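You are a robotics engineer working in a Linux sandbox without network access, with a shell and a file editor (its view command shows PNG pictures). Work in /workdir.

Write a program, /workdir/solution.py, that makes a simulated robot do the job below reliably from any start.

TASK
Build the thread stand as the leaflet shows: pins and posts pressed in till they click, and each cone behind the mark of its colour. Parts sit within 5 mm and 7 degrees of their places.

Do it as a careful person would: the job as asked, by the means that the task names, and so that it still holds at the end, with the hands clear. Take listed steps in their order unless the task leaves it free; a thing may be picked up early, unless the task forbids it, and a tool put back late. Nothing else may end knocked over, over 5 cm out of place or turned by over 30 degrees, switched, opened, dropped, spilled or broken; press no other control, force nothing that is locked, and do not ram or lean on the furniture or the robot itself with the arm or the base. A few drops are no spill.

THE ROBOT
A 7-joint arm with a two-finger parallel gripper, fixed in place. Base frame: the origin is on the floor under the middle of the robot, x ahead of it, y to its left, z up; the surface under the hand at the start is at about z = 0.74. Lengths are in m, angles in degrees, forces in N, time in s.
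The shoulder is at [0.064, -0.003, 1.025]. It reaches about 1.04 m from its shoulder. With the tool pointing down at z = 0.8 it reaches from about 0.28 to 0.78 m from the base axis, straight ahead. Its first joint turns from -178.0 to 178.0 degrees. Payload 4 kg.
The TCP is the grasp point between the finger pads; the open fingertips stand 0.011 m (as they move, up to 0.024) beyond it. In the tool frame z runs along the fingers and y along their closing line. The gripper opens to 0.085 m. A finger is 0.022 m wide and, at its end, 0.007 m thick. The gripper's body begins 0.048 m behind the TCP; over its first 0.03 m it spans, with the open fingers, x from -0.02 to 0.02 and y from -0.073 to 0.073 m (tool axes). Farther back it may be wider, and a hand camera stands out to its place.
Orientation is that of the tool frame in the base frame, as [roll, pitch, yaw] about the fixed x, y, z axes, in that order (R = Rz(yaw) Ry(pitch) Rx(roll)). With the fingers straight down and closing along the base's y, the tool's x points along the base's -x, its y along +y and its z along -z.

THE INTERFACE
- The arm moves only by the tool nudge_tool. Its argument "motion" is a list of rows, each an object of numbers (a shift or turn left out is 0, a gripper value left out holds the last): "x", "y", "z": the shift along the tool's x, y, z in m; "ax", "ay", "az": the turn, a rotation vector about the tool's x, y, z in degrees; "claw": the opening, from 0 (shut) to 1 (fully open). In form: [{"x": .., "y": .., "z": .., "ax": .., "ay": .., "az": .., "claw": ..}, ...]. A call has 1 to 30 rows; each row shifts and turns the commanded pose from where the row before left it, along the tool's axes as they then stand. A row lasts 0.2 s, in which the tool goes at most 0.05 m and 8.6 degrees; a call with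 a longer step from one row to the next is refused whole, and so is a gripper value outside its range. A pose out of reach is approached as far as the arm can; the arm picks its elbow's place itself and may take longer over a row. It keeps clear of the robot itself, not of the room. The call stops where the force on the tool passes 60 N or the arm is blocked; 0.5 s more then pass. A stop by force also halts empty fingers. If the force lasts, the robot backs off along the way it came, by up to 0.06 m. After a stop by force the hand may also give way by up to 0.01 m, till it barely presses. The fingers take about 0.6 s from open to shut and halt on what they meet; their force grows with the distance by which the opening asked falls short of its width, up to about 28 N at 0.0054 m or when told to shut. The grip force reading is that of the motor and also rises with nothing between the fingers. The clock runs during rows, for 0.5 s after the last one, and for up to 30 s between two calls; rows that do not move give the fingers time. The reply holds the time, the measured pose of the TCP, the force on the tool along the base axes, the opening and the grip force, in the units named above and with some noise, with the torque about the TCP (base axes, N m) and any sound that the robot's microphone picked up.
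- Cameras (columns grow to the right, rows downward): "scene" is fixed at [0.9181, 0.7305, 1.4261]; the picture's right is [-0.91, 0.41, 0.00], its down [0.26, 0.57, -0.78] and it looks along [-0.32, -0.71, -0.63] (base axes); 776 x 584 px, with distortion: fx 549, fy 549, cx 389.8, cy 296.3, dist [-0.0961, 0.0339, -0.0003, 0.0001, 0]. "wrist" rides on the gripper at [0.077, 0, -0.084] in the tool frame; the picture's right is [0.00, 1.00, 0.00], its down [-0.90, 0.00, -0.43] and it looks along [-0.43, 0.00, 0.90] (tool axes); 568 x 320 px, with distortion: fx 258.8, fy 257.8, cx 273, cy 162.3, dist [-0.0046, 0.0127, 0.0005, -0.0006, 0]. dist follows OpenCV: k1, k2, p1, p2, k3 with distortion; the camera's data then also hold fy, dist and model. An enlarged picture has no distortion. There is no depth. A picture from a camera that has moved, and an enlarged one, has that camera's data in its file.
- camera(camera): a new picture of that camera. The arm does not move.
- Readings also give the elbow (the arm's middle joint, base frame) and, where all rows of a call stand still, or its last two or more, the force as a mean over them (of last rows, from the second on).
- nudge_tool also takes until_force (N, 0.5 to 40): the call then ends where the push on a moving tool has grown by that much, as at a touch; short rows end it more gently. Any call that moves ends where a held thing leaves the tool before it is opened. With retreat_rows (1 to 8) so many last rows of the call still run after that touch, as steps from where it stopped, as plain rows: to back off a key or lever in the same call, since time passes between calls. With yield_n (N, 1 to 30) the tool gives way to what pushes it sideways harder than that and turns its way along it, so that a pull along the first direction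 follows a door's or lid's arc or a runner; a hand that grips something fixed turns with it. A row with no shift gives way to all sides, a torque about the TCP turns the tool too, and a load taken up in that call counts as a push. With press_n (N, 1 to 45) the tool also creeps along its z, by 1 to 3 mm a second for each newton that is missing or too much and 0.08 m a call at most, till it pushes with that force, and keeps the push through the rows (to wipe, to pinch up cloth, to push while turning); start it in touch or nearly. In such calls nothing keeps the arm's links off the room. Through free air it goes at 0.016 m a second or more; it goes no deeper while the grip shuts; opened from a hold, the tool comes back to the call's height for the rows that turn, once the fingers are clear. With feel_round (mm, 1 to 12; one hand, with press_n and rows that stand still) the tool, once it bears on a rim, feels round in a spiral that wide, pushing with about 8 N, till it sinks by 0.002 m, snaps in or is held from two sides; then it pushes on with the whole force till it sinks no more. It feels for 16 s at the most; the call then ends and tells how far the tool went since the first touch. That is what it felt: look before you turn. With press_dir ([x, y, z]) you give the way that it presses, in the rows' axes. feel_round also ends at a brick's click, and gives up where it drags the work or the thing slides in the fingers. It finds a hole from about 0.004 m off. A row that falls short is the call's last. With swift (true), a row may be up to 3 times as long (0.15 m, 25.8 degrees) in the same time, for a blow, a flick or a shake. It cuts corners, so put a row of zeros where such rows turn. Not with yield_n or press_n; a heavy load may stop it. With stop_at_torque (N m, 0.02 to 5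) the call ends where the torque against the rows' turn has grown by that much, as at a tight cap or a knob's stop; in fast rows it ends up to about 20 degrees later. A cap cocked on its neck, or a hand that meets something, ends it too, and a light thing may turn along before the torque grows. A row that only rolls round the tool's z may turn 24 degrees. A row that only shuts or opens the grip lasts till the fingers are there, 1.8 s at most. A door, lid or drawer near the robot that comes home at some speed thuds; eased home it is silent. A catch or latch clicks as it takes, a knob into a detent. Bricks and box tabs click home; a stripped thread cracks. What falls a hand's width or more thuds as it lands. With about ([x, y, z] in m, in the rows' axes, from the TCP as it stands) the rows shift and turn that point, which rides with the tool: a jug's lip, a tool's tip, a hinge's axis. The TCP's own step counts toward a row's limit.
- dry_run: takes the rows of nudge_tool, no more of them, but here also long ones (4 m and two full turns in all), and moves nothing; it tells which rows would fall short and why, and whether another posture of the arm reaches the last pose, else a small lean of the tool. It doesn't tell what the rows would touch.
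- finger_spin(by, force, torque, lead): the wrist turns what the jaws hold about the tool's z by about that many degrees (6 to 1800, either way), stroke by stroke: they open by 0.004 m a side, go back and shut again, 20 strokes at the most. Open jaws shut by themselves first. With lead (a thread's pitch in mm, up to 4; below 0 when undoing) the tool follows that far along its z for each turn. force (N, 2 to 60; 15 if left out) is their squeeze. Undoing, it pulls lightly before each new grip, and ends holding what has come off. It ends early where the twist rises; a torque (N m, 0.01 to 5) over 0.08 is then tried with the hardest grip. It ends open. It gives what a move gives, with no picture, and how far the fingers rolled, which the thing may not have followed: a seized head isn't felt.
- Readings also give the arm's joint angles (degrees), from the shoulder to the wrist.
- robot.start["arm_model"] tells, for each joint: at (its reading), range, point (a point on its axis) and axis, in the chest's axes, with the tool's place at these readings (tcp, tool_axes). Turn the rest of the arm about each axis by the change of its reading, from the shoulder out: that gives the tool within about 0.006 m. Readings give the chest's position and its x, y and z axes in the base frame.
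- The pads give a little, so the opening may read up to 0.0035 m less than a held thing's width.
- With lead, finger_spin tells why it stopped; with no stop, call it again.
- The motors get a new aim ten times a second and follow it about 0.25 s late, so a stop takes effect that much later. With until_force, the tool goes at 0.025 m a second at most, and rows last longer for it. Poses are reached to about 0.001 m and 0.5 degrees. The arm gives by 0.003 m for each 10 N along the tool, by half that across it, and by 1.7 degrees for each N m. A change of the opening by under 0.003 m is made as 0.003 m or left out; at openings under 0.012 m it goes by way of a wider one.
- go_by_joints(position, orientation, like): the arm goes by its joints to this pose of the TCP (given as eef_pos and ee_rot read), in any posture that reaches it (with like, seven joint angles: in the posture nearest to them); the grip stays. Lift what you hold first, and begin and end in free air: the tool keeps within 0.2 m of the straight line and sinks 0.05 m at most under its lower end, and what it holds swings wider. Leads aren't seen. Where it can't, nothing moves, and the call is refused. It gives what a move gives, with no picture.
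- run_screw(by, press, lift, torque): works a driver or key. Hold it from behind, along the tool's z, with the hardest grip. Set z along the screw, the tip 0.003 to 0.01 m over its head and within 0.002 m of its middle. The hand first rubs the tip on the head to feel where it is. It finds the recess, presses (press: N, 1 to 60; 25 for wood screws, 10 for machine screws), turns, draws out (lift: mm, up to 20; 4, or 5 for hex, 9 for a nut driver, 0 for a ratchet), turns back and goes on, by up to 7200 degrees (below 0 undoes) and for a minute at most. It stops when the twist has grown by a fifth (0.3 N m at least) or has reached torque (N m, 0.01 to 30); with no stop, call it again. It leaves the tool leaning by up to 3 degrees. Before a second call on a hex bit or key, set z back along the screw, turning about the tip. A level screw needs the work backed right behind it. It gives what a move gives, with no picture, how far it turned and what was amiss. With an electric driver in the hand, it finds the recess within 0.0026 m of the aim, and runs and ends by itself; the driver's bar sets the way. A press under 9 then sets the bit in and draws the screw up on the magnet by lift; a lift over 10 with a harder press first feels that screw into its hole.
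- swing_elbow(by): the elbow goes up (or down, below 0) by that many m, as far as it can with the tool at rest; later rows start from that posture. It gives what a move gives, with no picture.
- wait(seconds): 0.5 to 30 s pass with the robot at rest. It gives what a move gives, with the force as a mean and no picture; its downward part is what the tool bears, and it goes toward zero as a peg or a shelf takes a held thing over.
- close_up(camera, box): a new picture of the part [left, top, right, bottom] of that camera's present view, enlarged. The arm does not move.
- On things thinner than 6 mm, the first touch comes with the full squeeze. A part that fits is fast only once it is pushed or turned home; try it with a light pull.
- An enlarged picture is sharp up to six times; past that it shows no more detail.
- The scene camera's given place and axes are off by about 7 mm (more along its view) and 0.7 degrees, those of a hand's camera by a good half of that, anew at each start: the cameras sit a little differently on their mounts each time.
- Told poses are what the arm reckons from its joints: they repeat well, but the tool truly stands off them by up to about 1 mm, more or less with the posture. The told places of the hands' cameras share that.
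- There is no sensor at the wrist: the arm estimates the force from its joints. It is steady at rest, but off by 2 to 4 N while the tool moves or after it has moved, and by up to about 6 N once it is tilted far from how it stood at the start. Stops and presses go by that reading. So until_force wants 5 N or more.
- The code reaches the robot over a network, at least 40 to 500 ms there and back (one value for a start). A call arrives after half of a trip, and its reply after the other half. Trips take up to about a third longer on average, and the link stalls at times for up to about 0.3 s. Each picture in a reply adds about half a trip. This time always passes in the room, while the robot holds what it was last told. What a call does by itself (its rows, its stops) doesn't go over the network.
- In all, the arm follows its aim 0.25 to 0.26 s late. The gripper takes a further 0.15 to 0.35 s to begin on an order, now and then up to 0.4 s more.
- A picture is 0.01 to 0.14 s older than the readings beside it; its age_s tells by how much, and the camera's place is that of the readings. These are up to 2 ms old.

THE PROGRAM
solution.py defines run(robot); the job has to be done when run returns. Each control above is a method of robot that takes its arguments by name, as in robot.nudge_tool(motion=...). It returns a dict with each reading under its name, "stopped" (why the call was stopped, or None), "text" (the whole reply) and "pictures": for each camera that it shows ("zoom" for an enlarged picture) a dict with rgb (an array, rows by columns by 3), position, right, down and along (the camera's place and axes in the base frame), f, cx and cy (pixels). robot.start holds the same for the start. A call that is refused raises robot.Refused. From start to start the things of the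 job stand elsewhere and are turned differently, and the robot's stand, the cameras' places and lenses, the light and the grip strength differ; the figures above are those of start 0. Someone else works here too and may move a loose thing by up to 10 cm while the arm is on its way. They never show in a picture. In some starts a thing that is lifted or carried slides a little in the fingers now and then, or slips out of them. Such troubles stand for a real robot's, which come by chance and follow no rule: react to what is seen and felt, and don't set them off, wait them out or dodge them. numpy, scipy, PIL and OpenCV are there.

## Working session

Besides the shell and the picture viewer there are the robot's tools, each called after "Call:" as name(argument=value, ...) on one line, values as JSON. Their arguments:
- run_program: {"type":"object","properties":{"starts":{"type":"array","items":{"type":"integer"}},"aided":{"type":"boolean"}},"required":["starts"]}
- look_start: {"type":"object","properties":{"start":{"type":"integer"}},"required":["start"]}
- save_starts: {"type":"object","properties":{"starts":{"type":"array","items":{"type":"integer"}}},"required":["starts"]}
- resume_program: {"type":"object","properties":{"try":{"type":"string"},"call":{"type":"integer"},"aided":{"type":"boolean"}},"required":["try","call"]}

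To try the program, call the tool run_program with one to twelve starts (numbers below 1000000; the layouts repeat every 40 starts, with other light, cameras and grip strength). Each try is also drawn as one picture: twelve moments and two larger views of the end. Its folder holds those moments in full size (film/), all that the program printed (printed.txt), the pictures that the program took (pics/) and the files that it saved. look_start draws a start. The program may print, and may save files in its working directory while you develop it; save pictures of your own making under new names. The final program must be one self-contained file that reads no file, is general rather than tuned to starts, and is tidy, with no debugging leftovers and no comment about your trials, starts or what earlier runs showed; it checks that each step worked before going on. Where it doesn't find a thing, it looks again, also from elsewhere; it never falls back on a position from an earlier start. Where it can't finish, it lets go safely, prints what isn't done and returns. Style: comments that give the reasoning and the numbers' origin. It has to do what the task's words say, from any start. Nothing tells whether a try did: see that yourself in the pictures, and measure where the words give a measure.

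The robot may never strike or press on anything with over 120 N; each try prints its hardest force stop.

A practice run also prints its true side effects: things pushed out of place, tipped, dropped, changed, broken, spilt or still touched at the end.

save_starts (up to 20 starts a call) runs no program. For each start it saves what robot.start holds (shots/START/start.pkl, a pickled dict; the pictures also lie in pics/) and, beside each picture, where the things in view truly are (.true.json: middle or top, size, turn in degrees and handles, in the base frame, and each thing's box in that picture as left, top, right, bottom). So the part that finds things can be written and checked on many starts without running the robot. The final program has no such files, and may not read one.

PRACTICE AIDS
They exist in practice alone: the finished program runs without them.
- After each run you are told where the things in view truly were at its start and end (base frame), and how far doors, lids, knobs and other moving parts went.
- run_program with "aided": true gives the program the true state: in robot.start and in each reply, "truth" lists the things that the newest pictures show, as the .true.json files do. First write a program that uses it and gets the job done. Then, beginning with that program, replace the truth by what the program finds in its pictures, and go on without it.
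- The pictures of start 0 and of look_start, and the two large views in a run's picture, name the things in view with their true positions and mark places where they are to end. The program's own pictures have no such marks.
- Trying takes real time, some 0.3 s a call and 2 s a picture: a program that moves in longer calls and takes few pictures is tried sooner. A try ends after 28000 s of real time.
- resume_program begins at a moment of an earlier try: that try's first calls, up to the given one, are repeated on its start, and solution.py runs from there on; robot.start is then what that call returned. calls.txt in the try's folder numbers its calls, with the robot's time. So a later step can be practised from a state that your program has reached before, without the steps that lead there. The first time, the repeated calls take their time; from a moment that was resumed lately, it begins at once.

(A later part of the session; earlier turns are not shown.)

```bash
cd /workdir/my; ls; wc -l p*.py; cat mk.sh; cat xp2.py; cat lg.sh
```

```text
R9.pkl
a.png
bak
bak2
bak3
chk.py
d1.py
d10.py
d11.py
d12.py
d13.py
d14.py
d15.py
d2.py
d3.py
d4.py
d5.py
d6.py
d7.py
d8.py
d9.py
dd.py
dev.py
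dr.py
dv.py
ed1.py
ed10.py
ed11.py
ed12.py
ed2.py
ed3.py
ed4.py
ed5.py
ed6.py
ed7.py
ed8.py
ed9.py
ev.py
exl.pkl
final.py
final_old.py
last.sh
leaf.png
lg.sh
lg2.sh
lib0.py
lib1.py
m0.png
m12.png
m18.png
m3.npy
m6.png
mk.sh
mont.py
ob.py
p1.py
p2.py
p3.py
p4.py
parts.png
rp.py
smoke.py
sub.py
t1.py
t10.py
t2.py
t3.py
t4.py
t5.py
t6.py
t7.py
t8.py
t9.py
v.png
vis0.py
xp1.py
xp2.py
xp3.py
  408 p1.py
  261 p2.py
  187 p3.py
  742 p4.py
 1598 total
cd /workdir/my; cat p1.py p2.py p3.py p4.py > final.py; if [ "$1" = final ]; then cp final.py ../solution.py; else cat final.py dev.py > ../solution.py; fi; python -m py_compile ../solution.py; rm -rf ../__pycache__

_DROPS.update(pin=(2,), post=(1,))
_steps = Builder.steps
Builder.steps = lambda b: [s for s in _steps(b) if s[0] in RODS]
_inst = Builder.install
def _install(b, shape, y):
    try: r = _inst(b, shape, y)
    except Trouble as e:
        _log('XX', shape.name, e); r = False
        if b.held: raise
    if not r: _log('XX skipped', shape.name)
    return True
Builder.install = _install
# summary of logs: lg.sh RUNNO
for d in /workdir/runs/$1_*; do echo "== $(basename $d) $(tail -1 $d/printed.txt | cut -c1-80) | $(tail -1 $d/log.txt | cut -c1-12)"; grep -a '!!\|~moved\|~slid\|Traceback\|Error\|left the\|thud' $d/log.txt | cut -c1-170 | head -${2:-12}; done
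```

```bash
cd /workdir/my; cat p4.py | sed -n 1,420p
```

```text
# ---------------------------------------------------------------- the job

# How each part is held: the height over its foot and the depth behind the fingertips at which its axis
# crosses the pads, and the hand's tilts, best first. Saucers and holders need 30 degrees, so that their
# pin passes between the gripper's body and the camera; holders are taken by their straight lower end.
GRIPS = {PIN: (0.100, 0.024, (15, 28, 40)),
         POST: (0.202, 0.024, (20, 32, 8)),
         SAUCER: (0.010, 0.010, (30, 40)),
         HOLDER: (0.022, 0.014, (30, 42)),
         GUIDE: (0.004, 0.008, (15, 25)),
         **{cone: (0.068, 0.014, (25, 12, 38)) for cone in CONES.values()}}
# Fallen parts are taken near their middles. Held at 45 degrees, they can be stood up in one quarter turn.
FALLEN_GRIPS = {PIN: (0.068, 0.085, 0.05, 0.1, 0.114), POST: (0.12, 0.15, 0.09, 0.18), SAUCER: (0.005,), HOLDER: (0.017,),
                **{cone: (0.068, 0.055, 0.08, 0.044, 0.034) for cone in CONES.values()}}
OTHER_TILTS = (-45, -37, -53, 45, 55, 15, 0, -90, 90, -70, 70, -110, 110, -135, 135)
MOST_LEAN = 56                  # beyond this the gripper's body meets the table
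LEAST_BITE = 0.003              # of a part's flank between the pads; with less it squirts out
REGRASP = 0.1                   # the cost of a grasp for each time that the part has to be put down again
# The height of each part's foot on the stand, and the height at which it first meets its hole or rod.
PIN_TOP, POST_TOP = ROD_FOOT + PIN.height, ROD_FOOT + POST.height
SEATS = {PIN: (ROD_FOOT, DECK), POST: (ROD_FOOT, DECK), SAUCER: (DECK, PIN_TOP),
         HOLDER: (DECK + SAUCER.height, PIN_TOP), GUIDE: (ROD_FOOT + 0.215, POST_TOP),
         **{cone: (DECK + SAUCER.height, PIN_TOP) for cone in CONES.values()}}
GUIDE_REST = BOARD + 0.008      # the guide comes on two blocks

HOVER = 0.06                    # over a grasp: the fingertips are then clear of the part's top
STATIONS = [(0.55, 0.0), (0.55, 0.28), (0.55, -0.28)]       # their views cover what the arm can reach
FARTHER_STATIONS = [(0.63, 0.18), (0.63, -0.18), (0.48, 0.42), (0.48, -0.42)]
SURVEY_HEIGHT = 1.14
EXAMINE_HEIGHT = 1.06           # the fingertips are then over the posts and the leaflet
SURVEY_BOX = (95, 0, 473, 213)  # the part of the view that the open fingers leave free
WORK_X = 0.69                   # with the base here, the arm reaches over the posts with its wrist upright
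ENTERED = 0.004                 # deeper than a rim lets a part go; a rod meets its catch at 6.5 mm
SLID = 0.003                    # more than the error of a look at a part that has stayed where it was gripped
# Where to feel for the way in: twice in the middle, then around it. The chamfers catch from 1.8 mm off.
PECKS = [turn(a * UP) @ X * r for r, apart in ((0, 180), (0.002, 90), (0.004, 45)) for a in range(0, 360, apart)]


def opening(shape, lying=False):
    """Wide enough for errors and, round a standing rod, for the camera to see it between the fingers."""
    return max(WIDTHS[shape] + 0.014, 0 if lying else 0.04)


def fingertips(place, axes, shape):
    """The corners of both fingertips, from just open to shut on the shape."""
    ys = WIDTHS[shape] / 2 + np.array([0, 0.007, 0.014])
    return place + np.array(list(itertools.product((-0.011, 0.011), [*ys, *-ys], [fingertip(WIDTHS[shape])]))) @ axes.T


def bite(part, place, axes):
    """How much of the part's flank, along its axis and short of its rounded top, lies between the pads."""
    flank = part.point(np.outer(np.arange(0, part.shape.height - 0.002, 0.0005), UP))
    if part.shape is GUIDE:
        flank += part.local(place)[1] * part.axes[:, 1]
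    x, _, z = ((flank - place) @ axes).T
    return 0.0005 * np.sum((np.abs(x) < 0.011) & (z < fingertip(WIDTHS[part.shape])))


def upright(axis):
    """The least turn that stands this axis up."""
    normal = np.cross(axis, UP)
    return turn(unit(normal) * np.degrees(np.arctan2(length(normal), axis[2])))


class Builder:
    def __init__(self, robot):
        self.arm = Arm(robot)
        self.base = self.leaflet = self.marks = self.to_do = None
        self.loose = []         # what stands about on the table
        self.built = []         # (shape, hole) of what is on the stand
        self.held = None        # the part in the hand, in the tool frame
        self.origin = None      # that part as it stood before
        self.ready = False      # whether it can go on the stand in this grip
        self.views = {}         # for each station, its picture before the building began
        self.failed = []        # tool poses at which a grasp has failed

    # ---- keeping clear

    def seat(self, shape, y):
        """The part as it belongs on the stand; its floor is the top of what is stacked around it."""
        foot = self.base.point([HOLE_ROW, y, SEATS[shape][0] - TABLE])
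        around = [SEATS[s][0] + s.height for s, at in self.built if at == y and s not in (shape, GUIDE)]
        floor = max(around + [DECK]) if shape in RODS else 0
        return Thing(shape, foot, self.base.axes, floor)

    def stand(self):
        return [self.seat(*part) for part in self.built]

    def gaps(self, poses, balls, ignore=None):
        """How near the balls, carried through the poses, come to each thing around and to the table."""
        balls = np.vstack([np.c_[place + balls[:, :3] @ axes.T, balls[:, 3]] for place, axes in poses]
                          + [self.arm.forearm_balls(*pose) for pose in poses])
        places, radii = balls[:, :3], balls[:, 3]
        things = [t for t in self.loose + self.stand() + [self.base, self.leaflet] if t not in (None, ignore)]
        ground = np.where(radii < 0.0075, TABLE, BOARD)     # only fingers and parts go down beside the boards
        return np.array([(t.distance(places) - radii).min() for t in things] + [(places[:, 2] - radii - ground).min()])

    def travel(self, place, axes, width=None):
        """Up, over and down, as low as is clear. Nothing overhangs here, so rising is always safe."""
        arm = self.arm
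        place, start = np.array(place, float), (arm.place, arm.axes)
        balls = np.vstack([hand_balls(arm.width), hand_balls(width or arm.width)])
        if self.held:
            part = self.held.balls()
            balls = np.vstack([balls, part, part - [*(arm.axes[2] * 0.015), 0]])     # it may slide down a little
        half = (yaw_of(axes) - yaw_of(arm.axes)) / 2        # the wrist rolls through the front, never the back
        _, halfway = between((place, turn(half * UP) @ arm.axes), (place, turn(-half * UP) @ axes), [0.5])[0]
        for margin, inwards in itertools.product((0.018, 0.01, 0.003), (0, 0.06, 0.12)):
            for z in np.arange(min(start[0][2], place[2]), 1.25, 0.015):
                up = np.r_[start[0][:2], max(z, start[0][2])], start[1]
                over = np.r_[place[:2], max(z, place[2])], axes
                middle = (up[0] + over[0]) / 2 - inwards * X, halfway
                way = [up, middle, over] if inwards or abs(half) > 60 else [up, over]
                poses = [p for a, b in zip(way, way[1:])
                         for p in between(a, b, np.linspace(0, 1, steps_for(a, b, 0.015, 5) + 1))]
                if min(arm.spare_reach(*pose) for pose in poses) < 0.003:
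                    break
                if self.gaps(poses, balls).min() > margin:
                    for pose in way + [(place, axes)]:
                        if pose is over or steps_for(arm.aim, pose, 0.002, 1) > 1:
                            arm.move(*pose, width=None if pose is up else width)
                    return
        raise Trouble('there is no clear way')

    def best_pose(self, options, widths, rise, ignore=None, wanted=lambda place, axes: True):
        """Of (place, axes, cost), the best one, counting as costs also what it lacks of 12 mm of room from each
        thing on its way down by `rise`, and a tenth of what it lacks of 40 mm of reach. None if none will do."""
        balls = np.vstack([hand_balls(w) for w in widths])
        best = None
        for place, axes, cost in sorted(options, key=lambda option: option[2]):
            spare = self.arm.spare_reach(place + (rise + 0.02) * UP, axes)
            cost += 0.1 * max(0.04 - spare, 0)
            if spare < 0.008 or not self.arm.joints_allow(place, axes) or best and cost >= best[2]:
                continue
            gaps = self.gaps([(place + z * UP, axes) for z in np.linspace(0, rise, int(rise / 0.015) + 2)], balls, ignore)
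            cost += np.maximum(0.012 - gaps[:-1], 0).sum()
            if gaps.min() > 0.001 and not (best and cost >= best[2]) and wanted(place, axes):
                best = place, axes, cost
        return best

    # ---- finding things

    def view_from(self, station):
        if abs(self.arm.joints[2]) > 70 and not self.held:      # the elbow has wandered off to one side
            self.arm.unfold()
        self.travel([*station, SURVEY_HEIGHT], hand(0, 25), None if self.held else OPEN)      # looks straight down
        return self.arm.picture(SURVEY_BOX)

    def hide_parts(self, picture):
        """Marks what the parts on the stand and in the hand hide of the base."""
        return picture.hide_behind(self.stand() + ([self.carried()] if self.held else []))

    def find_base(self):
        for station in STATIONS + FARTHER_STATIONS:
            picture = self.view_from(station)
            if self.base is None:
                self.arm.white = self.arm.white * white_of(picture)
                picture = self.arm.picture(SURVEY_BOX)
            base = find_bar(self.hide_parts(picture), BASE, 'white', TABLE)
            if base is None:
                continue
            turned = Thing(BASE, base.foot, base.axes @ turn(180 * UP))
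            if self.base is None and not read_marks(picture, base) and not read_marks(picture, turned):
                continue
            if not read_marks(picture, base) if self.base is None else base.axes[:, 0] @ self.base.axes[:, 0] < 0:
                base = turned
            self.base, _ = fit(base, [picture], on_level(base, 0.002))
            return picture
        raise Trouble('the base was not found')

    def calibrate(self, first):
        """Looks at the base from near and far and from both sides; the side views pass over the posts."""
        pictures = [first]
        for yaw, tilt, offset in ((0, 25, (-0.05, 0, 0.14)), (0, 10, (-0.08, 0, 0.24)),
                                  (55, 35, (-0.04, -0.04, 0.28)), (-55, 35, (-0.04, 0.04, 0.28))):
            self.travel(self.base.foot + offset, hand(yaw, tilt))
            pictures.append(self.arm.close_up(self.base.point(BASE.sides[:, :3]), 0.01))
        mount = find_mount(pictures, self.base)
        if mount is None:
            raise Trouble('the holes of the base were not seen well enough to calibrate the camera')
        self.arm.mount = mount
        self.base, _ = fit(self.base, pictures, on_level(self.base, 0.003))
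        self.marks = read_marks(pictures[1], self.base) or read_marks(first, self.base)

    def check_base(self):
        """Follows the base if it has shifted a little; tells whether it is still about there."""
        base, share = fit(self.base, [self.hide_parts(self.arm.picture())], on_level(self.base, 0.002))
        if share > 0.55:
            self.base = base
        return share > 0.55

    def measure_rod(self, shape, foot, picture):
        """A rod in the socket or hole at `foot`, in which it can lean by 5 degrees."""
        rod = Thing(shape, foot, floor=foot[2] + SOCKET.height)
        pivot = foot + 0.011 * UP
        return fit(rod, [picture], [rod.swing(X, 2, pivot), rod.swing(Y, 2, pivot)] + on_level(rod, 0.0003))

    def survey(self, station):
        """Renews what is known about the things that stand in view of the station; gives its picture."""
        picture = self.view_from(station)
        self.loose = [t for t in self.loose if t.shape in RODS + (SOCKET,) or t.lean > 3
                      or not picture.shows(np.vstack([t.point(t.shape.spine), t.top]), 25).all()]
        guide = None if self.count(GUIDE) else find_bar(picture, GUIDE, 'teal', GUIDE_REST)
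        self.loose += [guide] if guide else []
        for shape in LOOKS:
            others = [t for t in self.loose if t.shape not in RODS] + self.stand() + [self.base]
            found = [t for t in find_standing(picture, shape, others) if self.leaflet.distance(t.top) > 0]   # not a drawing
            if shape is not SOCKET:
                self.loose += found
            else:
                empty = [s for s in self.loose if s.shape is SOCKET and picture.shows(s.top)
                         and not any(r.shape in RODS and length(r.foot - s.foot) < 0.01 for r in self.loose)]
                for socket in found + empty:
                    if self.count(PIN) < len(PIN_HOLES) or self.count(POST) < len(POST_HOLES):
                        self.examine_socket(socket)
        return picture

    def examine_socket(self, socket):
        """Makes sure that this is a socket, and sees what stands in it."""
        picture = self.arm.close_up([socket.foot, socket.foot + PIN.height * UP], 0.025)
        self.loose = [t for t in self.loose if t is not socket]
        socket, share = fit(socket, [picture], on_level(socket, 0.004))
        if share > 0.4:
            rod, seen = max((self.measure_rod(shape, socket.foot, picture) for shape in RODS), key=lambda r: r[1])
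            self.loose += [socket, rod] if seen > 0.55 else [socket] if share > 0.5 else []

    def count(self, shape):
        return sum(t.shape is shape for t in self.loose) + sum(s is shape for s, _ in self.built)

    def look_down(self, spot, offset=(-0.04, 0)):
        """Takes the camera over a spot, or to one side of it."""
        # Nearer to the robot the wrist would pass over the shoulder, so the hand leans less instead.
        place = np.array([max(spot[0] + offset[0], 0.56), spot[1] + offset[1], EXAMINE_HEIGHT])
        axes = hand(0, np.clip(25 + np.degrees((spot[0] - place[0] - 0.04) / 0.4), 5, 25))
        while self.arm.spare_reach(place, axes) < 0.03:
            place[:2] *= 0.98
        self.travel(place, axes, OPEN)

    def examine(self, guesses):
        """Looks at a spot from above and from both sides; gives the part that is there, in any pose, or None."""
        spot, pictures = guesses[0].middle, []
        for offset in ((-0.04, 0), (-0.15, 0.17), (-0.15, -0.17)):
            self.look_down(spot, offset)
            picture = self.arm.close_up(np.vstack([g.balls()[:, :3] for g in guesses]), 0.025)
            pictures.append(picture.hide_behind(self.loose + self.stand()))
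            if len(pictures) == 1:
                guesses = sorted(((measure_fallen(g, pictures)[1], k, g) for k, g in enumerate(guesses)), reverse=True)
                guesses = [g for share, _, g in guesses[:4] if share > 0.4]
                if not guesses:
                    return None
        part, share = max((measure_fallen(guess, pictures) for guess in guesses), key=lambda result: result[1])
        known = any(t.shape is part.shape and length(t.middle - part.middle) < 0.015 for t in self.loose + self.stand())
        if known or share < 0.5:
            return None
        return self.orient(part) if part.shape in RODS else part

    def orient(self, rod):
        """Rests a lying rod on the top that it is about at, since it is too thin for an error in height, and
        decides which end is its top: a post's thin one or, as a pin's look alike, the handier one."""
        over_base = (self.base.distance(rod.balls()[:, :3]) < 0.008).all()
        error = min(rod.lowest - np.array([TABLE, BOARD] + [DECK] * int(over_base)), key=abs)
        rod = rod.moved(rod.shift(UP, -error if abs(error) < 0.006 else 0))
        both = rod, rod.flipped
        if rod.shape is PIN:
            return min(both, key=lambda r: (self.plan_grasp(r) or [np.inf])[-1])
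        self.look_down(rod.middle)
        ends = [self.arm.close_up(r.top, 0.02) for r in both]
        along = rod.axes[:, 2]
        freedoms = [rod.shift(along, 0.003), rod.shift(np.cross(along, UP), 0.0007), rod.swing(UP, 0.3, rod.middle)]
        return max(both, key=lambda r: fit(r, ends, freedoms, swept=3)[1])

    def look_for(self, shape):
        """Searches for a part that is missing, first from the nearest station; gives it, or None."""
        known = [t.foot for t in self.loose if t.shape is shape]
        for station in sorted(STATIONS, key=lambda s: length(s - self.arm.place[:2])) + FARTHER_STATIONS:
            picture = self.survey(station)
            fresh = [t for t in self.loose if t.shape is shape and all(length(t.foot - k) > 0.006 for k in known)]
            if fresh and shape in RODS:
                return fresh[0]
            self.loose = [t for t in self.loose if t not in fresh]
            fallen = (find_fallen(picture, self.views[station], shape, self.loose + self.stand())
                      if station in self.views else [])
            for guesses in itertools.chain([[t] for t in fresh], fallen):
                part = self.examine(guesses)
                if part:
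                    self.loose.append(part)
                    return part
        return None

    def choose(self, shape):
        """The part to take next: one that has gone astray, as it may lie in the way, else the handiest."""
        for again in (False, True):
            if again:
                self.loose = [t for t in self.loose if t.shape is not shape]
            short = self.count(shape) < sum(s is shape for s, _ in self.built + self.to_do)
            stray = self.look_for(shape) if short else None
            if stray and self.plan_grasp(stray):
                return stray
            plans = [(self.plan_grasp(t), t) for t in self.loose if t.shape is shape]
            if any(plan for plan, _ in plans):
                return min((p for p in plans if p[0]), key=lambda p: p[0][2])[1]
        raise Missing('the hand cannot get at one' if plans else 'none was found')

    # ---- the base

    def draw_base_near(self):
        """Hooks the open fingers over the base's far side and slides it to where the arm can build on it."""
        arm = self.arm

        def hook(x, y, height):
            # As upright as the arm reaches, since leaning fingers climb onto the base.
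            tilt = max(np.degrees(np.arcsin((x - arm.shoulder[0] - arm.arm_length + 0.035) / arm.hand_length)), -2)
            axes = hand(0, tilt)
            return np.array([x, y, TABLE + height + 0.011 * (abs(axes[2, 0]) - axes[2, 2])]), axes

        for _ in range(3):
            self.travel(self.base.foot + [-0.05, 0, 0.16], hand(0, 25), OPEN)
            if not self.check_base():
                self.find_base()
            x, y, _ = self.base.foot
            if x < WORK_X + 0.012:
                return
            side = BASE.size[0] / 2
            self.travel(*hook(x + side + 0.02, y, 0.045), OPEN)
            if not arm.move(*hook(x + side + 0.02, y, 0.003), step=0.015, touch=8):
                for goal in np.linspace(x + side + 0.008, WORK_X + side, 4):
                    arm.move(*hook(goal, y, 0.003 if goal > x + side else 0.0), step=0.008, loaded=True)
                arm.move(arm.place + 0.008 * X, step=0.01, loaded=True)
                self.base.foot[0] = arm.place[0] - side - 0.019
            arm.move(arm.place + 0.05 * UP, loaded=True)
        raise Trouble('the base did not come within reach')

    # ---- taking a part

    def grasps(self, part):
        """Tool poses that hold the part, each with how unhandy it is."""
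        shape, axis = part.shape, part.axes[:, 2]
        height, depth, handy = GRIPS[shape]
        tilts, frames = handy + OTHER_TILTS, [part.axes @ turn(a * UP) for a in range(0, 360, 15)]
        points = [height * UP]
        if shape is GUIDE:
            tilts, frames = handy + (0, 35), [part.axes @ turn(a * UP) for a in (90, -90)]
            points = [[0, y, height] for y in (0, 0.025, -0.025, 0.05, -0.05)]
        elif part.lean > 45:
            tilts, depth, points = OTHER_TILTS, 0.014, [h * UP for h in FALLEN_GRIPS[shape]]
        if part.lying:
            frames = [np.c_[np.cross(side, axis), side, axis] for side in np.outer((1, -1), unit(np.cross(UP, axis)))]
        support = BOARD if part.lowest > BOARD - 0.005 else TABLE
        for (rank, tilt), (k, point), frame in itertools.product(enumerate(tilts), enumerate(part.point(points)), frames):
            axes = frame @ hand(0, tilt)
            if axes[2, 2] > -np.cos(np.radians(MOST_LEAN)):
                continue
            place = point - (fingertip(WIDTHS[shape]) - depth) * axes[:, 2]
            tips = fingertips(place, axes, shape)
            ground = np.where(self.base.distance(tips * [1, 1, 0] + (DECK - 0.005) * UP) < 0.002, DECK, support)
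            lift = max((ground + 0.0012 - tips[:, 2]).max(), 0)     # fingertips that touch a board would drag it
            place = place + lift * UP
            if bite(part, place, axes) < LEAST_BITE:
                continue
            # Rods go in at any tilt at which they can be stood up; the other parts only at their own.
            regrasps = 2 if abs(tilt) > MOST_LEAN else int(shape not in RODS + (GUIDE,) and tilt not in handy)
            failures = sum(length(place - p) < 0.012 and length(turn_vector(axes.T @ a)) < 20 for p, a in self.failed)
            yield place, axes, (REGRASP * regrasps + 0.003 * rank + 0.002 * k + 0.01 * failures + lift
                                + 0.00003 * abs(wrapped(yaw_of(axes) - bearing(place))))

    def plan_grasp(self, part):
        widths = opening(part.shape, part.lying), WIDTHS[part.shape]
        return self.best_pose(self.grasps(part), widths, HOVER, ignore=part)

    def measure_loose(self, part):
        """The part as a close look shows it; None if it isn't there."""
        if part.shape in RODS and not part.lying:
            picture = self.arm.close_up([part.foot + SOCKET.height * UP, part.top], 0.014)
            socket = Thing(SOCKET, part.foot)
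            socket, share = fit(socket, [picture], on_level(socket, 0.002))
            seen, share = self.measure_rod(part.shape, (socket if share > 0.45 else part).foot, picture)
            return seen if share > 0.55 else None
        picture = self.arm.close_up(part.balls()[:, :3], 0.015)
        height = part.shift(UP, 0.0003 if part.shape in RODS else 0.003)        # a rod's width doesn't tell it
        freedoms = on_level(part, 0.004) + [height, part.swing(X, 0.3), part.swing(Y, 0.3)]
        seen, share = fit(part, [picture], freedoms, swept=3 if part.lying else 2)
        return seen if share > (0.4 if part.lying else 0.6) else None       # what lies is in the hand's shadow

    def approach(self, part):
        """Hovers over the part till two close looks agree on it; gives it as seen and the grasp for it."""
        grasp = self.plan_grasp(part)
        for look in range(5):
            if grasp is None:
                raise Trouble('the hand cannot get at it')
            place, axes, _ = grasp
            self.travel(place + HOVER * UP, axes, opening(part.shape, part.lying))
            seen = self.measure_loose(part)
            self.loose.remove(part)
            if seen is None:
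                raise Trouble('it is no longer where it was')
            self.loose.append(seen)
            shift, part = length(seen.middle - part.middle), seen
            grasp = min(self.grasps(part), default=None,
                        key=lambda g: length(g[0] - place) + 0.002 * length(turn_vector(g[1].T @ axes)))
            if shift > 0.004 or grasp is None or length(grasp[0] - place) > 0.008:
                grasp = self.plan_grasp(part)       # it may now be near something else
            elif look:
                return part, grasp
        raise Trouble('it keeps moving')

    def take(self, part):
        """Takes the part up and notes how it sits in the hand."""
        arm, shape = self.arm, part.shape
        part, (place, axes, cost) = self.approach(part)
        self.loose.remove(part)
        self.failed.append((place, axes))
        fallen = part.lean > 6
        # What is under a fallen part isn't known, so there the fingertips go down till they feel it.
        if arm.move(place - 0.005 * fallen * UP, axes, step=0.007, touch=7):
            if arm.place[2] > place[2] + (0.009 if fallen else 0.004) or bite(part, arm.place, axes) < LEAST_BITE:
                raise Trouble('the fingers met something on the way down')
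            arm.move(arm.place + (0.001 + fingertip(WIDTHS[shape]) - fingertip(arm.width)) * UP, loaded=True)
        arm.grip(0)
```

```bash
cd /workdir/my; cat p4.py | sed -n 420,760p
```

```text
        arm.grip(0)
        if abs(arm.width - WIDTHS[shape]) > (0.006 if shape in CONES.values() else 0.0035):     # cones taper
            raise Trouble('the fingers did not close on it')
        self.failed.pop()
        arm.holding, self.origin, self.ready = arm.width, part, cost < REGRASP
        # The pads centre the part between them and square it to themselves.
        middle, axes = arm.axes.T @ (part.middle - arm.place), arm.axes.T @ part.axes
        square = (Rotation.align_vectors(axes[:, [2]].T * [1, 0, 1], axes[:, [2]].T)[0]).as_matrix()
        self.held = centred(shape, middle * [1, 0, 1], square @ axes)
        arm.move(arm.place + 0.035 * (UP if fallen else part.axes[:, 2]), step=0.01, loaded=True)
        if fallen:
            self.measure_held()

    def put_down(self):
        """Sets the held part on the table beside the base, so that it can be taken in a better grip: upright
        if this grip allows that, else on its side. Gives it as it is left."""
        arm, held = self.arm, self.held
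        upright_tilt = np.degrees(np.arctan2(held.axes[0, 2], -held.axes[2, 2]))
        standing = abs(upright_tilt) < MOST_LEAN + 2 and held.shape not in RODS
        tilt = upright_tilt if standing else min(wrapped(upright_tilt + np.array([90, -90])), key=abs)

        def left(place, axes):
            part = Thing(held.shape, place + axes @ held.foot, axes @ held.axes)
            return part.moved(part.shift(UP, TABLE - part.lowest))

        def handy(place, axes):
            part = left(place, axes)
            clear = all((t.distance(part.balls()[:, :3]) > 0.015).all()
                        for t in self.loose + self.stand() + [self.base, self.leaflet])
            grasp = clear and self.plan_grasp(part)
            return grasp and grasp[2] < REGRASP * (1 if standing or held.shape in RODS else 2)

        options = []
        for x, y, yaw in itertools.product((-0.09, -0.11, 0.09), (0, 0.05, -0.05, 0.1, -0.1), range(-135, 136, 15)):
            axes = hand(yaw, tilt)
            part = Thing(held.shape, axes @ held.foot, axes @ held.axes)
            lowest = min(part.lowest, fingertips(0 * UP, axes, held.shape)[:, 2].min())
            place = self.base.point([x, y, -lowest]) - part.middle * [1, 1, 0]
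            options.append((place + 0.003 * UP, axes, 0.02 * abs(y) + 0.00002 * abs(yaw)))
        best = self.best_pose(options, (opening(held.shape, not standing), WIDTHS[held.shape]), HOVER, wanted=handy)
        if best is None:
            raise Trouble('there is no room to put it down')
        place, axes, _ = best
        self.travel(place + 0.04 * UP, axes)
        self.measure_held()
        if standing:
            place, axes = self.pose_for(place + axes @ self.held.foot, axes)
        arm.move(place - 0.02 * UP, axes, step=0.007, touch=5)
        held = self.held
        part = left(arm.place, arm.axes)
        self.let_go()
        self.loose.append(part)
        return part

    def fetch(self, shape):
        """Gets a part of this shape into a grip in which it can go on the stand."""
        for _ in range(5):
            if self.held and self.ready:
                return
            self.take(self.put_down() if self.held else self.choose(shape))
        raise Trouble('it could not be turned the right way up')

    def carried(self):
        arm = self.arm
        return Thing(self.held.shape, arm.place + arm.axes @ self.held.foot, arm.axes @ self.held.axes)

    def measure_held(self):
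        """Sees how the part sits in the fingers now; gives by how much its height has changed."""
        arm, part = self.arm, self.carried()
        seen, share = measure_in_hand(part, arm.close_up(part.balls()[:, :3], 0.012), arm.place, arm.axes[:, 1])
        if share > 0.45:
            self.held = Thing(part.shape, arm.axes.T @ (seen.foot - arm.place), arm.axes.T @ seen.axes)
        return abs(self.carried().foot[2] - part.foot[2])

    # ---- putting it on the stand

    def pose_for(self, foot, axes, heading=None):
        """The tool pose nearest to `axes` that has the held part upright on `foot`, and its y along `heading`."""
        axes = upright(axes @ self.held.axes[:, 2]) @ axes
        if heading is not None:
            axes = turn(((bearing(heading) - bearing(axes @ self.held.axes[:, 1]) + 90) % 180 - 90) * UP) @ axes
        return foot - axes @ self.held.foot, axes

    def plan_release(self, y):
        """The tool's axes in which the hand has most room to lower the part on its seat and to open."""
        shape = self.held.shape
        foot, axes = self.seat(shape, y).foot, self.arm.axes
        heading = self.base.axes[:, 1] if shape is GUIDE else None
        level = upright(axes @ self.held.axes[:, 2]) @ axes
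        level = turn(-bearing(level[:, 0]) * UP) @ level
        yaws = (-90, 90) if shape is GUIDE else range(-130, 131, 10)
        options = [(*self.pose_for(foot, turn(yaw * UP) @ level, heading), 0.00006 * abs(yaw) + 1e-6 * yaw)
                   for yaw in yaws]
        rise = SEATS[shape][1] - SEATS[shape][0] + 0.02
        best = self.best_pose(options, (opening(shape), WIDTHS[shape]), rise)
        if best is None:
            raise Trouble('the hand has no room at its place')
        return best[1]

    def sight(self, y, axes, aside):
        """Holds the part beside and over what it goes in or on, and measures the middle of that."""
        arm, shape = self.arm, self.held.shape
        for again in (False, True):
            middle = self.base.point([HOLE_ROW, y, SEATS[shape][1] - TABLE])
            self.travel(*self.pose_for(middle + aside + 0.035 * UP, axes))
            base_seen = shape is not GUIDE and self.check_base()        # the guide hides the base
            if shape in RODS:
                nominal = self.base.point([HOLE_ROW, y, BASE.height])
                seen = find_hole(arm.close_up(nominal, 0.014), self.base, y)
            else:
                # A cone is wide inside, so it is the holder that centres it. Rods lean even when clicked in.
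                target = self.seat({SAUCER: PIN, HOLDER: PIN, GUIDE: POST}.get(shape, HOLDER), y)
                leans = [target.swing(X, 0.8), target.swing(Y, 0.8)] if target.shape in RODS else []
                nominal = target.top
                target, share = fit(target, [arm.close_up(nominal, 0.014)], leans + on_level(target, 0.0007))
                seen = target.top if share > 0.5 else None
            if seen is not None or base_seen or again:
                return np.r_[(nominal if seen is None else seen)[:2], middle[2]]
            self.find_base()

    def line_up(self, y):
        """Measures the held part and its seat; gives the place where they will meet, the tool's axes and a heading."""
        shape, axes = self.held.shape, self.plan_release(y)
        outward, heading = unit(axes[:, 0] * [1, 1, 0]), None
        if shape is GUIDE:
            aside = -0.04 * outward - 0.035 * unit(self.base.foot * [1, 1, 0])
            ends = [self.sight(at, axes, aside) for at in POST_HOLES]
            middle, heading = np.mean(ends, 0), ends[0] - ends[1]
        else:
            middle = self.sight(y, axes, -(shape.r.max() + 0.014) * outward)
        slid = self.measure_held() > SLID
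        if shape in RODS and (slid or self.origin.lying):
            self.gauge(y)
        return middle, axes, heading

    def insert(self, y):
        """Lowers the held part on its seat by touch; if it lands on a rim, it feels round for the way in."""
        arm, shape = self.arm, self.held.shape
        middle, axes, heading = self.line_up(y)
        arm.move(*self.pose_for(middle + 0.03 * UP, axes, heading))
        for peck in PECKS:
            meeting, axes = self.pose_for(middle + peck, axes, heading)
            arm.settle(meeting + 0.006 * UP, axes)
            if self.press_in(y) if shape in RODS else self.thread_on(y, middle):
                return
        raise Trouble('it does not find its way in')

    def thread_on(self, y, middle):
        """Lowers the part down the rod whose top is at `middle`; tells whether it went on, else lifts it clear."""
        arm, shape = self.arm, self.held.shape
        way = (self.seat(shape, y).foot - middle) * (1 if shape in (SAUCER, HOLDER) else UP)    # along a leaning pin
        goal, enough = arm.aim[0] + way - 0.014 * UP, -way[2] - 0.007

        def sunk():
            return middle[2] - self.carried().foot[2]

        for _ in range(2):      # the force estimate drifts, so a stop on the way down gets a second go
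            arm.move(goal, step=0.007, touch=6)
            if sunk() < enough:
                self.measure_held()         # it may have slid since the last look
            if sunk() >= enough:
                return True
            if sunk() < ENTERED:
                arm.move(arm.place + (max(sunk(), 0) + 0.006) * UP, step=0.007, loaded=True)
                return False
        raise Trouble('it sticks on the way down')

    def press_in(self, y):
        """Lowers the rod till it touches and presses it home; tells whether it went in, else lifts it clear."""
        arm = self.arm
        arm.move(arm.aim[0] - 0.03 * UP, step=0.007, touch=6)
        sunk = DECK - self.carried().foot[2]
        if not arm.clicked and sunk < ENTERED:      # pressed on the deck, it would tip in the grip
            arm.move(arm.place + 0.016 * UP, step=0.007, loaded=True)
            if self.measure_held() > SLID or abs(sunk) > 0.002:
                self.gauge(y)
            return False
        start = arm.place
        # Steps of about 3 N. Past the hole's bottom, the hand only slides down the rod.
        while (arm.force[2] < (5 if arm.clicked else 45)
               and self.carried().foot[2] > ROD_FOOT - 0.004 and arm.aim[0][2] > start[2] - 0.05):
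            drift = (arm.place - start) * [1, 1, 0]         # the arm gives sideways under the load
            arm.move(arm.aim[0] - 0.8 * drift - 0.0025 * UP, step=0.005, loaded=True)
        arm.move([*start[:2], arm.place[2] - 0.001], step=0.01, loaded=True)
        if not arm.clicked:
            self.gauge(y)
            if self.origin.lying:       # only its foot catches, and it may have been picked up the wrong way round
                self.held, self.ready = self.held.flipped, False
            raise Trouble('it does not click')
        return True

    def gauge(self, y):
        """Touches the deck beside the hole with the rod, to feel what a look shows worst: seen along the rod,
        how far off its foot is, and seen from the side, how far it has slid."""
        arm = self.arm
        place, axes = self.pose_for(self.base.point([HOLE_ROW - 0.018, y, BASE.height]), arm.axes)
        arm.move([*arm.place[:2], max(arm.place[2], place[2] + 0.025)], step=0.01, loaded=True)
        arm.move(place + 0.025 * UP, axes, step=0.01)
        for _ in range(2):      # the force estimate drifts, so the first stop may be a false one
            if not arm.move(place - 0.02 * UP, step=0.007, touch=5):
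                raise Trouble('its foot does not meet the deck')
        drop = arm.place[2] - DECK
        arm.move(arm.place + 0.03 * UP, step=0.01, loaded=True)
        self.measure_held()
        sight, axis = unit(self.held.foot - arm.lens_on_tool[0]), self.held.axes[:, 2]
        way = sight if abs(sight @ axis) > 0.9 else axis
        self.held.foot = self.held.foot - way * (drop + arm.axes[2] @ self.held.foot) / (arm.axes[2] @ way)

    def let_go(self):
        """Comes to rest, opens and rises straight up till the fingers are clear of the part and of its pin."""
        arm, part = self.arm, self.carried()
        arm.move(arm.aim[0], loaded=True)
        self.held = None
        arm.grip(opening(part.shape, part.lying))
        arm.move([*arm.place[:2], max(part.top[2], SEATS[part.shape][1]) + 0.04], step=0.02, loaded=True)

    def is_seated(self, shape, y):
        """Looks whether the part is on its seat, to within 6 mm."""
        part = self.seat(shape, y)
        above = np.r_[part.foot[:2], max(part.top[2], SEATS[shape][1]) + (0.09 if shape is GUIDE else 0.05)]
        self.travel(above - 0.01 * X, hand(0, 25), opening(shape))
        picture = self.arm.close_up(part.balls()[:, :3], 0.01)
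        sway = [part.swing(X, 1.2), part.swing(Y, 1.2)] if shape in RODS else on_level(part, 0.001)
        freedoms = [part.shift(UP, 0.004)] + sway + (on_level(part, 0.0004) if shape in RODS else [])
        seen, share = fit(part, [picture], freedoms, swept=3)
        return share > 0.5 and length(seen.foot - part.foot) < 0.006 and seen.lean < 7

    def take_stock(self, shape, y):
        """After a mishap: tells whether the part has ended on its seat."""
        arm = self.arm
        if length((arm.place - self.seat(shape, y).foot)[:2]) < 0.06 and self.is_seated(shape, y):
            if shape not in RODS or arm.clicked:
                return True
            self.loose.append(self.seat(shape, y))      # not clicked in, so it is taken up again
        return False

    def install(self, shape, y):
        """Puts one part on the stand, starting afresh from whatever a mishap has left; tells whether it is on."""
        arm = self.arm
        arm.clicked = False
        for attempt in range(8):
            try:
                if attempt and self.held is None and self.take_stock(shape, y):
                    return True
                self.fetch(shape)
                self.insert(y)
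                self.let_go()
                if self.is_seated(shape, y):
                    return True
                raise Trouble('it is not on its seat')
            except Trouble as trouble:
                print(f'{shape.name}: {trouble}')
                if isinstance(trouble, Missing):
                    return False
                self.back_off(shape)
                if isinstance(trouble, Stuck) and self.held is None:
                    arm.unfold()
        raise Trouble(f'the {shape.name} could not be put in place')

    def back_off(self, shape):
        """Rises out of whatever the hand was at; empty fingers open first."""
        arm = self.arm
        try:
            if not arm.holding:
                self.held = None
                arm.grip(max(opening(shape), arm.width))
            if arm.spare_reach(arm.place + 0.04 * UP, arm.axes) > 0.015:
                arm.move(arm.place + 0.04 * UP, step=0.02, loaded=True)
        except Trouble:
            self.held = None

    def give_up(self):
        """Puts a held part back where it came from and takes the hand clear."""
        arm = self.arm
        if self.held:
            axes = self.origin.axes @ self.held.axes.T
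            place = self.origin.foot - axes @ self.held.foot
            self.travel(place + 0.05 * UP, axes)
            arm.settle(place + 0.03 * UP, axes)
            arm.move(place - 0.003 * UP, step=0.007, touch=6)
            self.let_go()
        arm.move([*arm.place[:2], SURVEY_HEIGHT], loaded=True)

    def steps(self):
        """The leaflet's steps in their order. The far post goes first, so that none is carried over another."""
        return ([(shape, y) for shape in (PIN, SAUCER, HOLDER) for y in PIN_HOLES]
                + [(CONES[self.marks[y]], y) for y in PIN_HOLES[::-1]]
                + [(POST, y) for y in POST_HOLES] + [(GUIDE, 0.0)])

    def build(self):
        self.arm.unfold()
        first = self.find_base()
        self.leaflet = find_leaflet(self.arm.picture(), self.base)
        self.calibrate(first)
        for station in STATIONS[::-1][:2]:
            self.survey(station)
        self.draw_base_near()
        self.views = {station: self.view_from(station) for station in (STATIONS[2], *STATIONS[:2])}
        self.to_do = self.steps()
        while self.to_do:
            # The cones may go on in any order, so one that is hemmed in waits till the others are out of the way.
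            cones = [step for step in self.to_do if step[0] in CONES.values()]
            done = next((step for step in (cones if self.to_do[0] in cones else self.to_do[:1])
                         if self.install(*step)), None)
            if done is None:
                raise Trouble(f'the {self.to_do[0][0].name} is not to be had')
            self.to_do.remove(done)
            self.built.append(done)
        self.travel([*STATIONS[0], SURVEY_HEIGHT], hand(0, 25))


def run(robot):
    builder = Builder(robot)
    try:
        builder.build()
        print('The thread stand is built.')
    except Trouble as trouble:
        left = 'everything' if builder.to_do is None else ', '.join(shape.name for shape, _ in builder.to_do)
        print(f'Stopped, because {trouble}. Not in place: {left or "nothing"}.')
        try:
            builder.give_up()
        except Trouble as trouble:
            print(f'The hand stays where it is, because {trouble}.')
```

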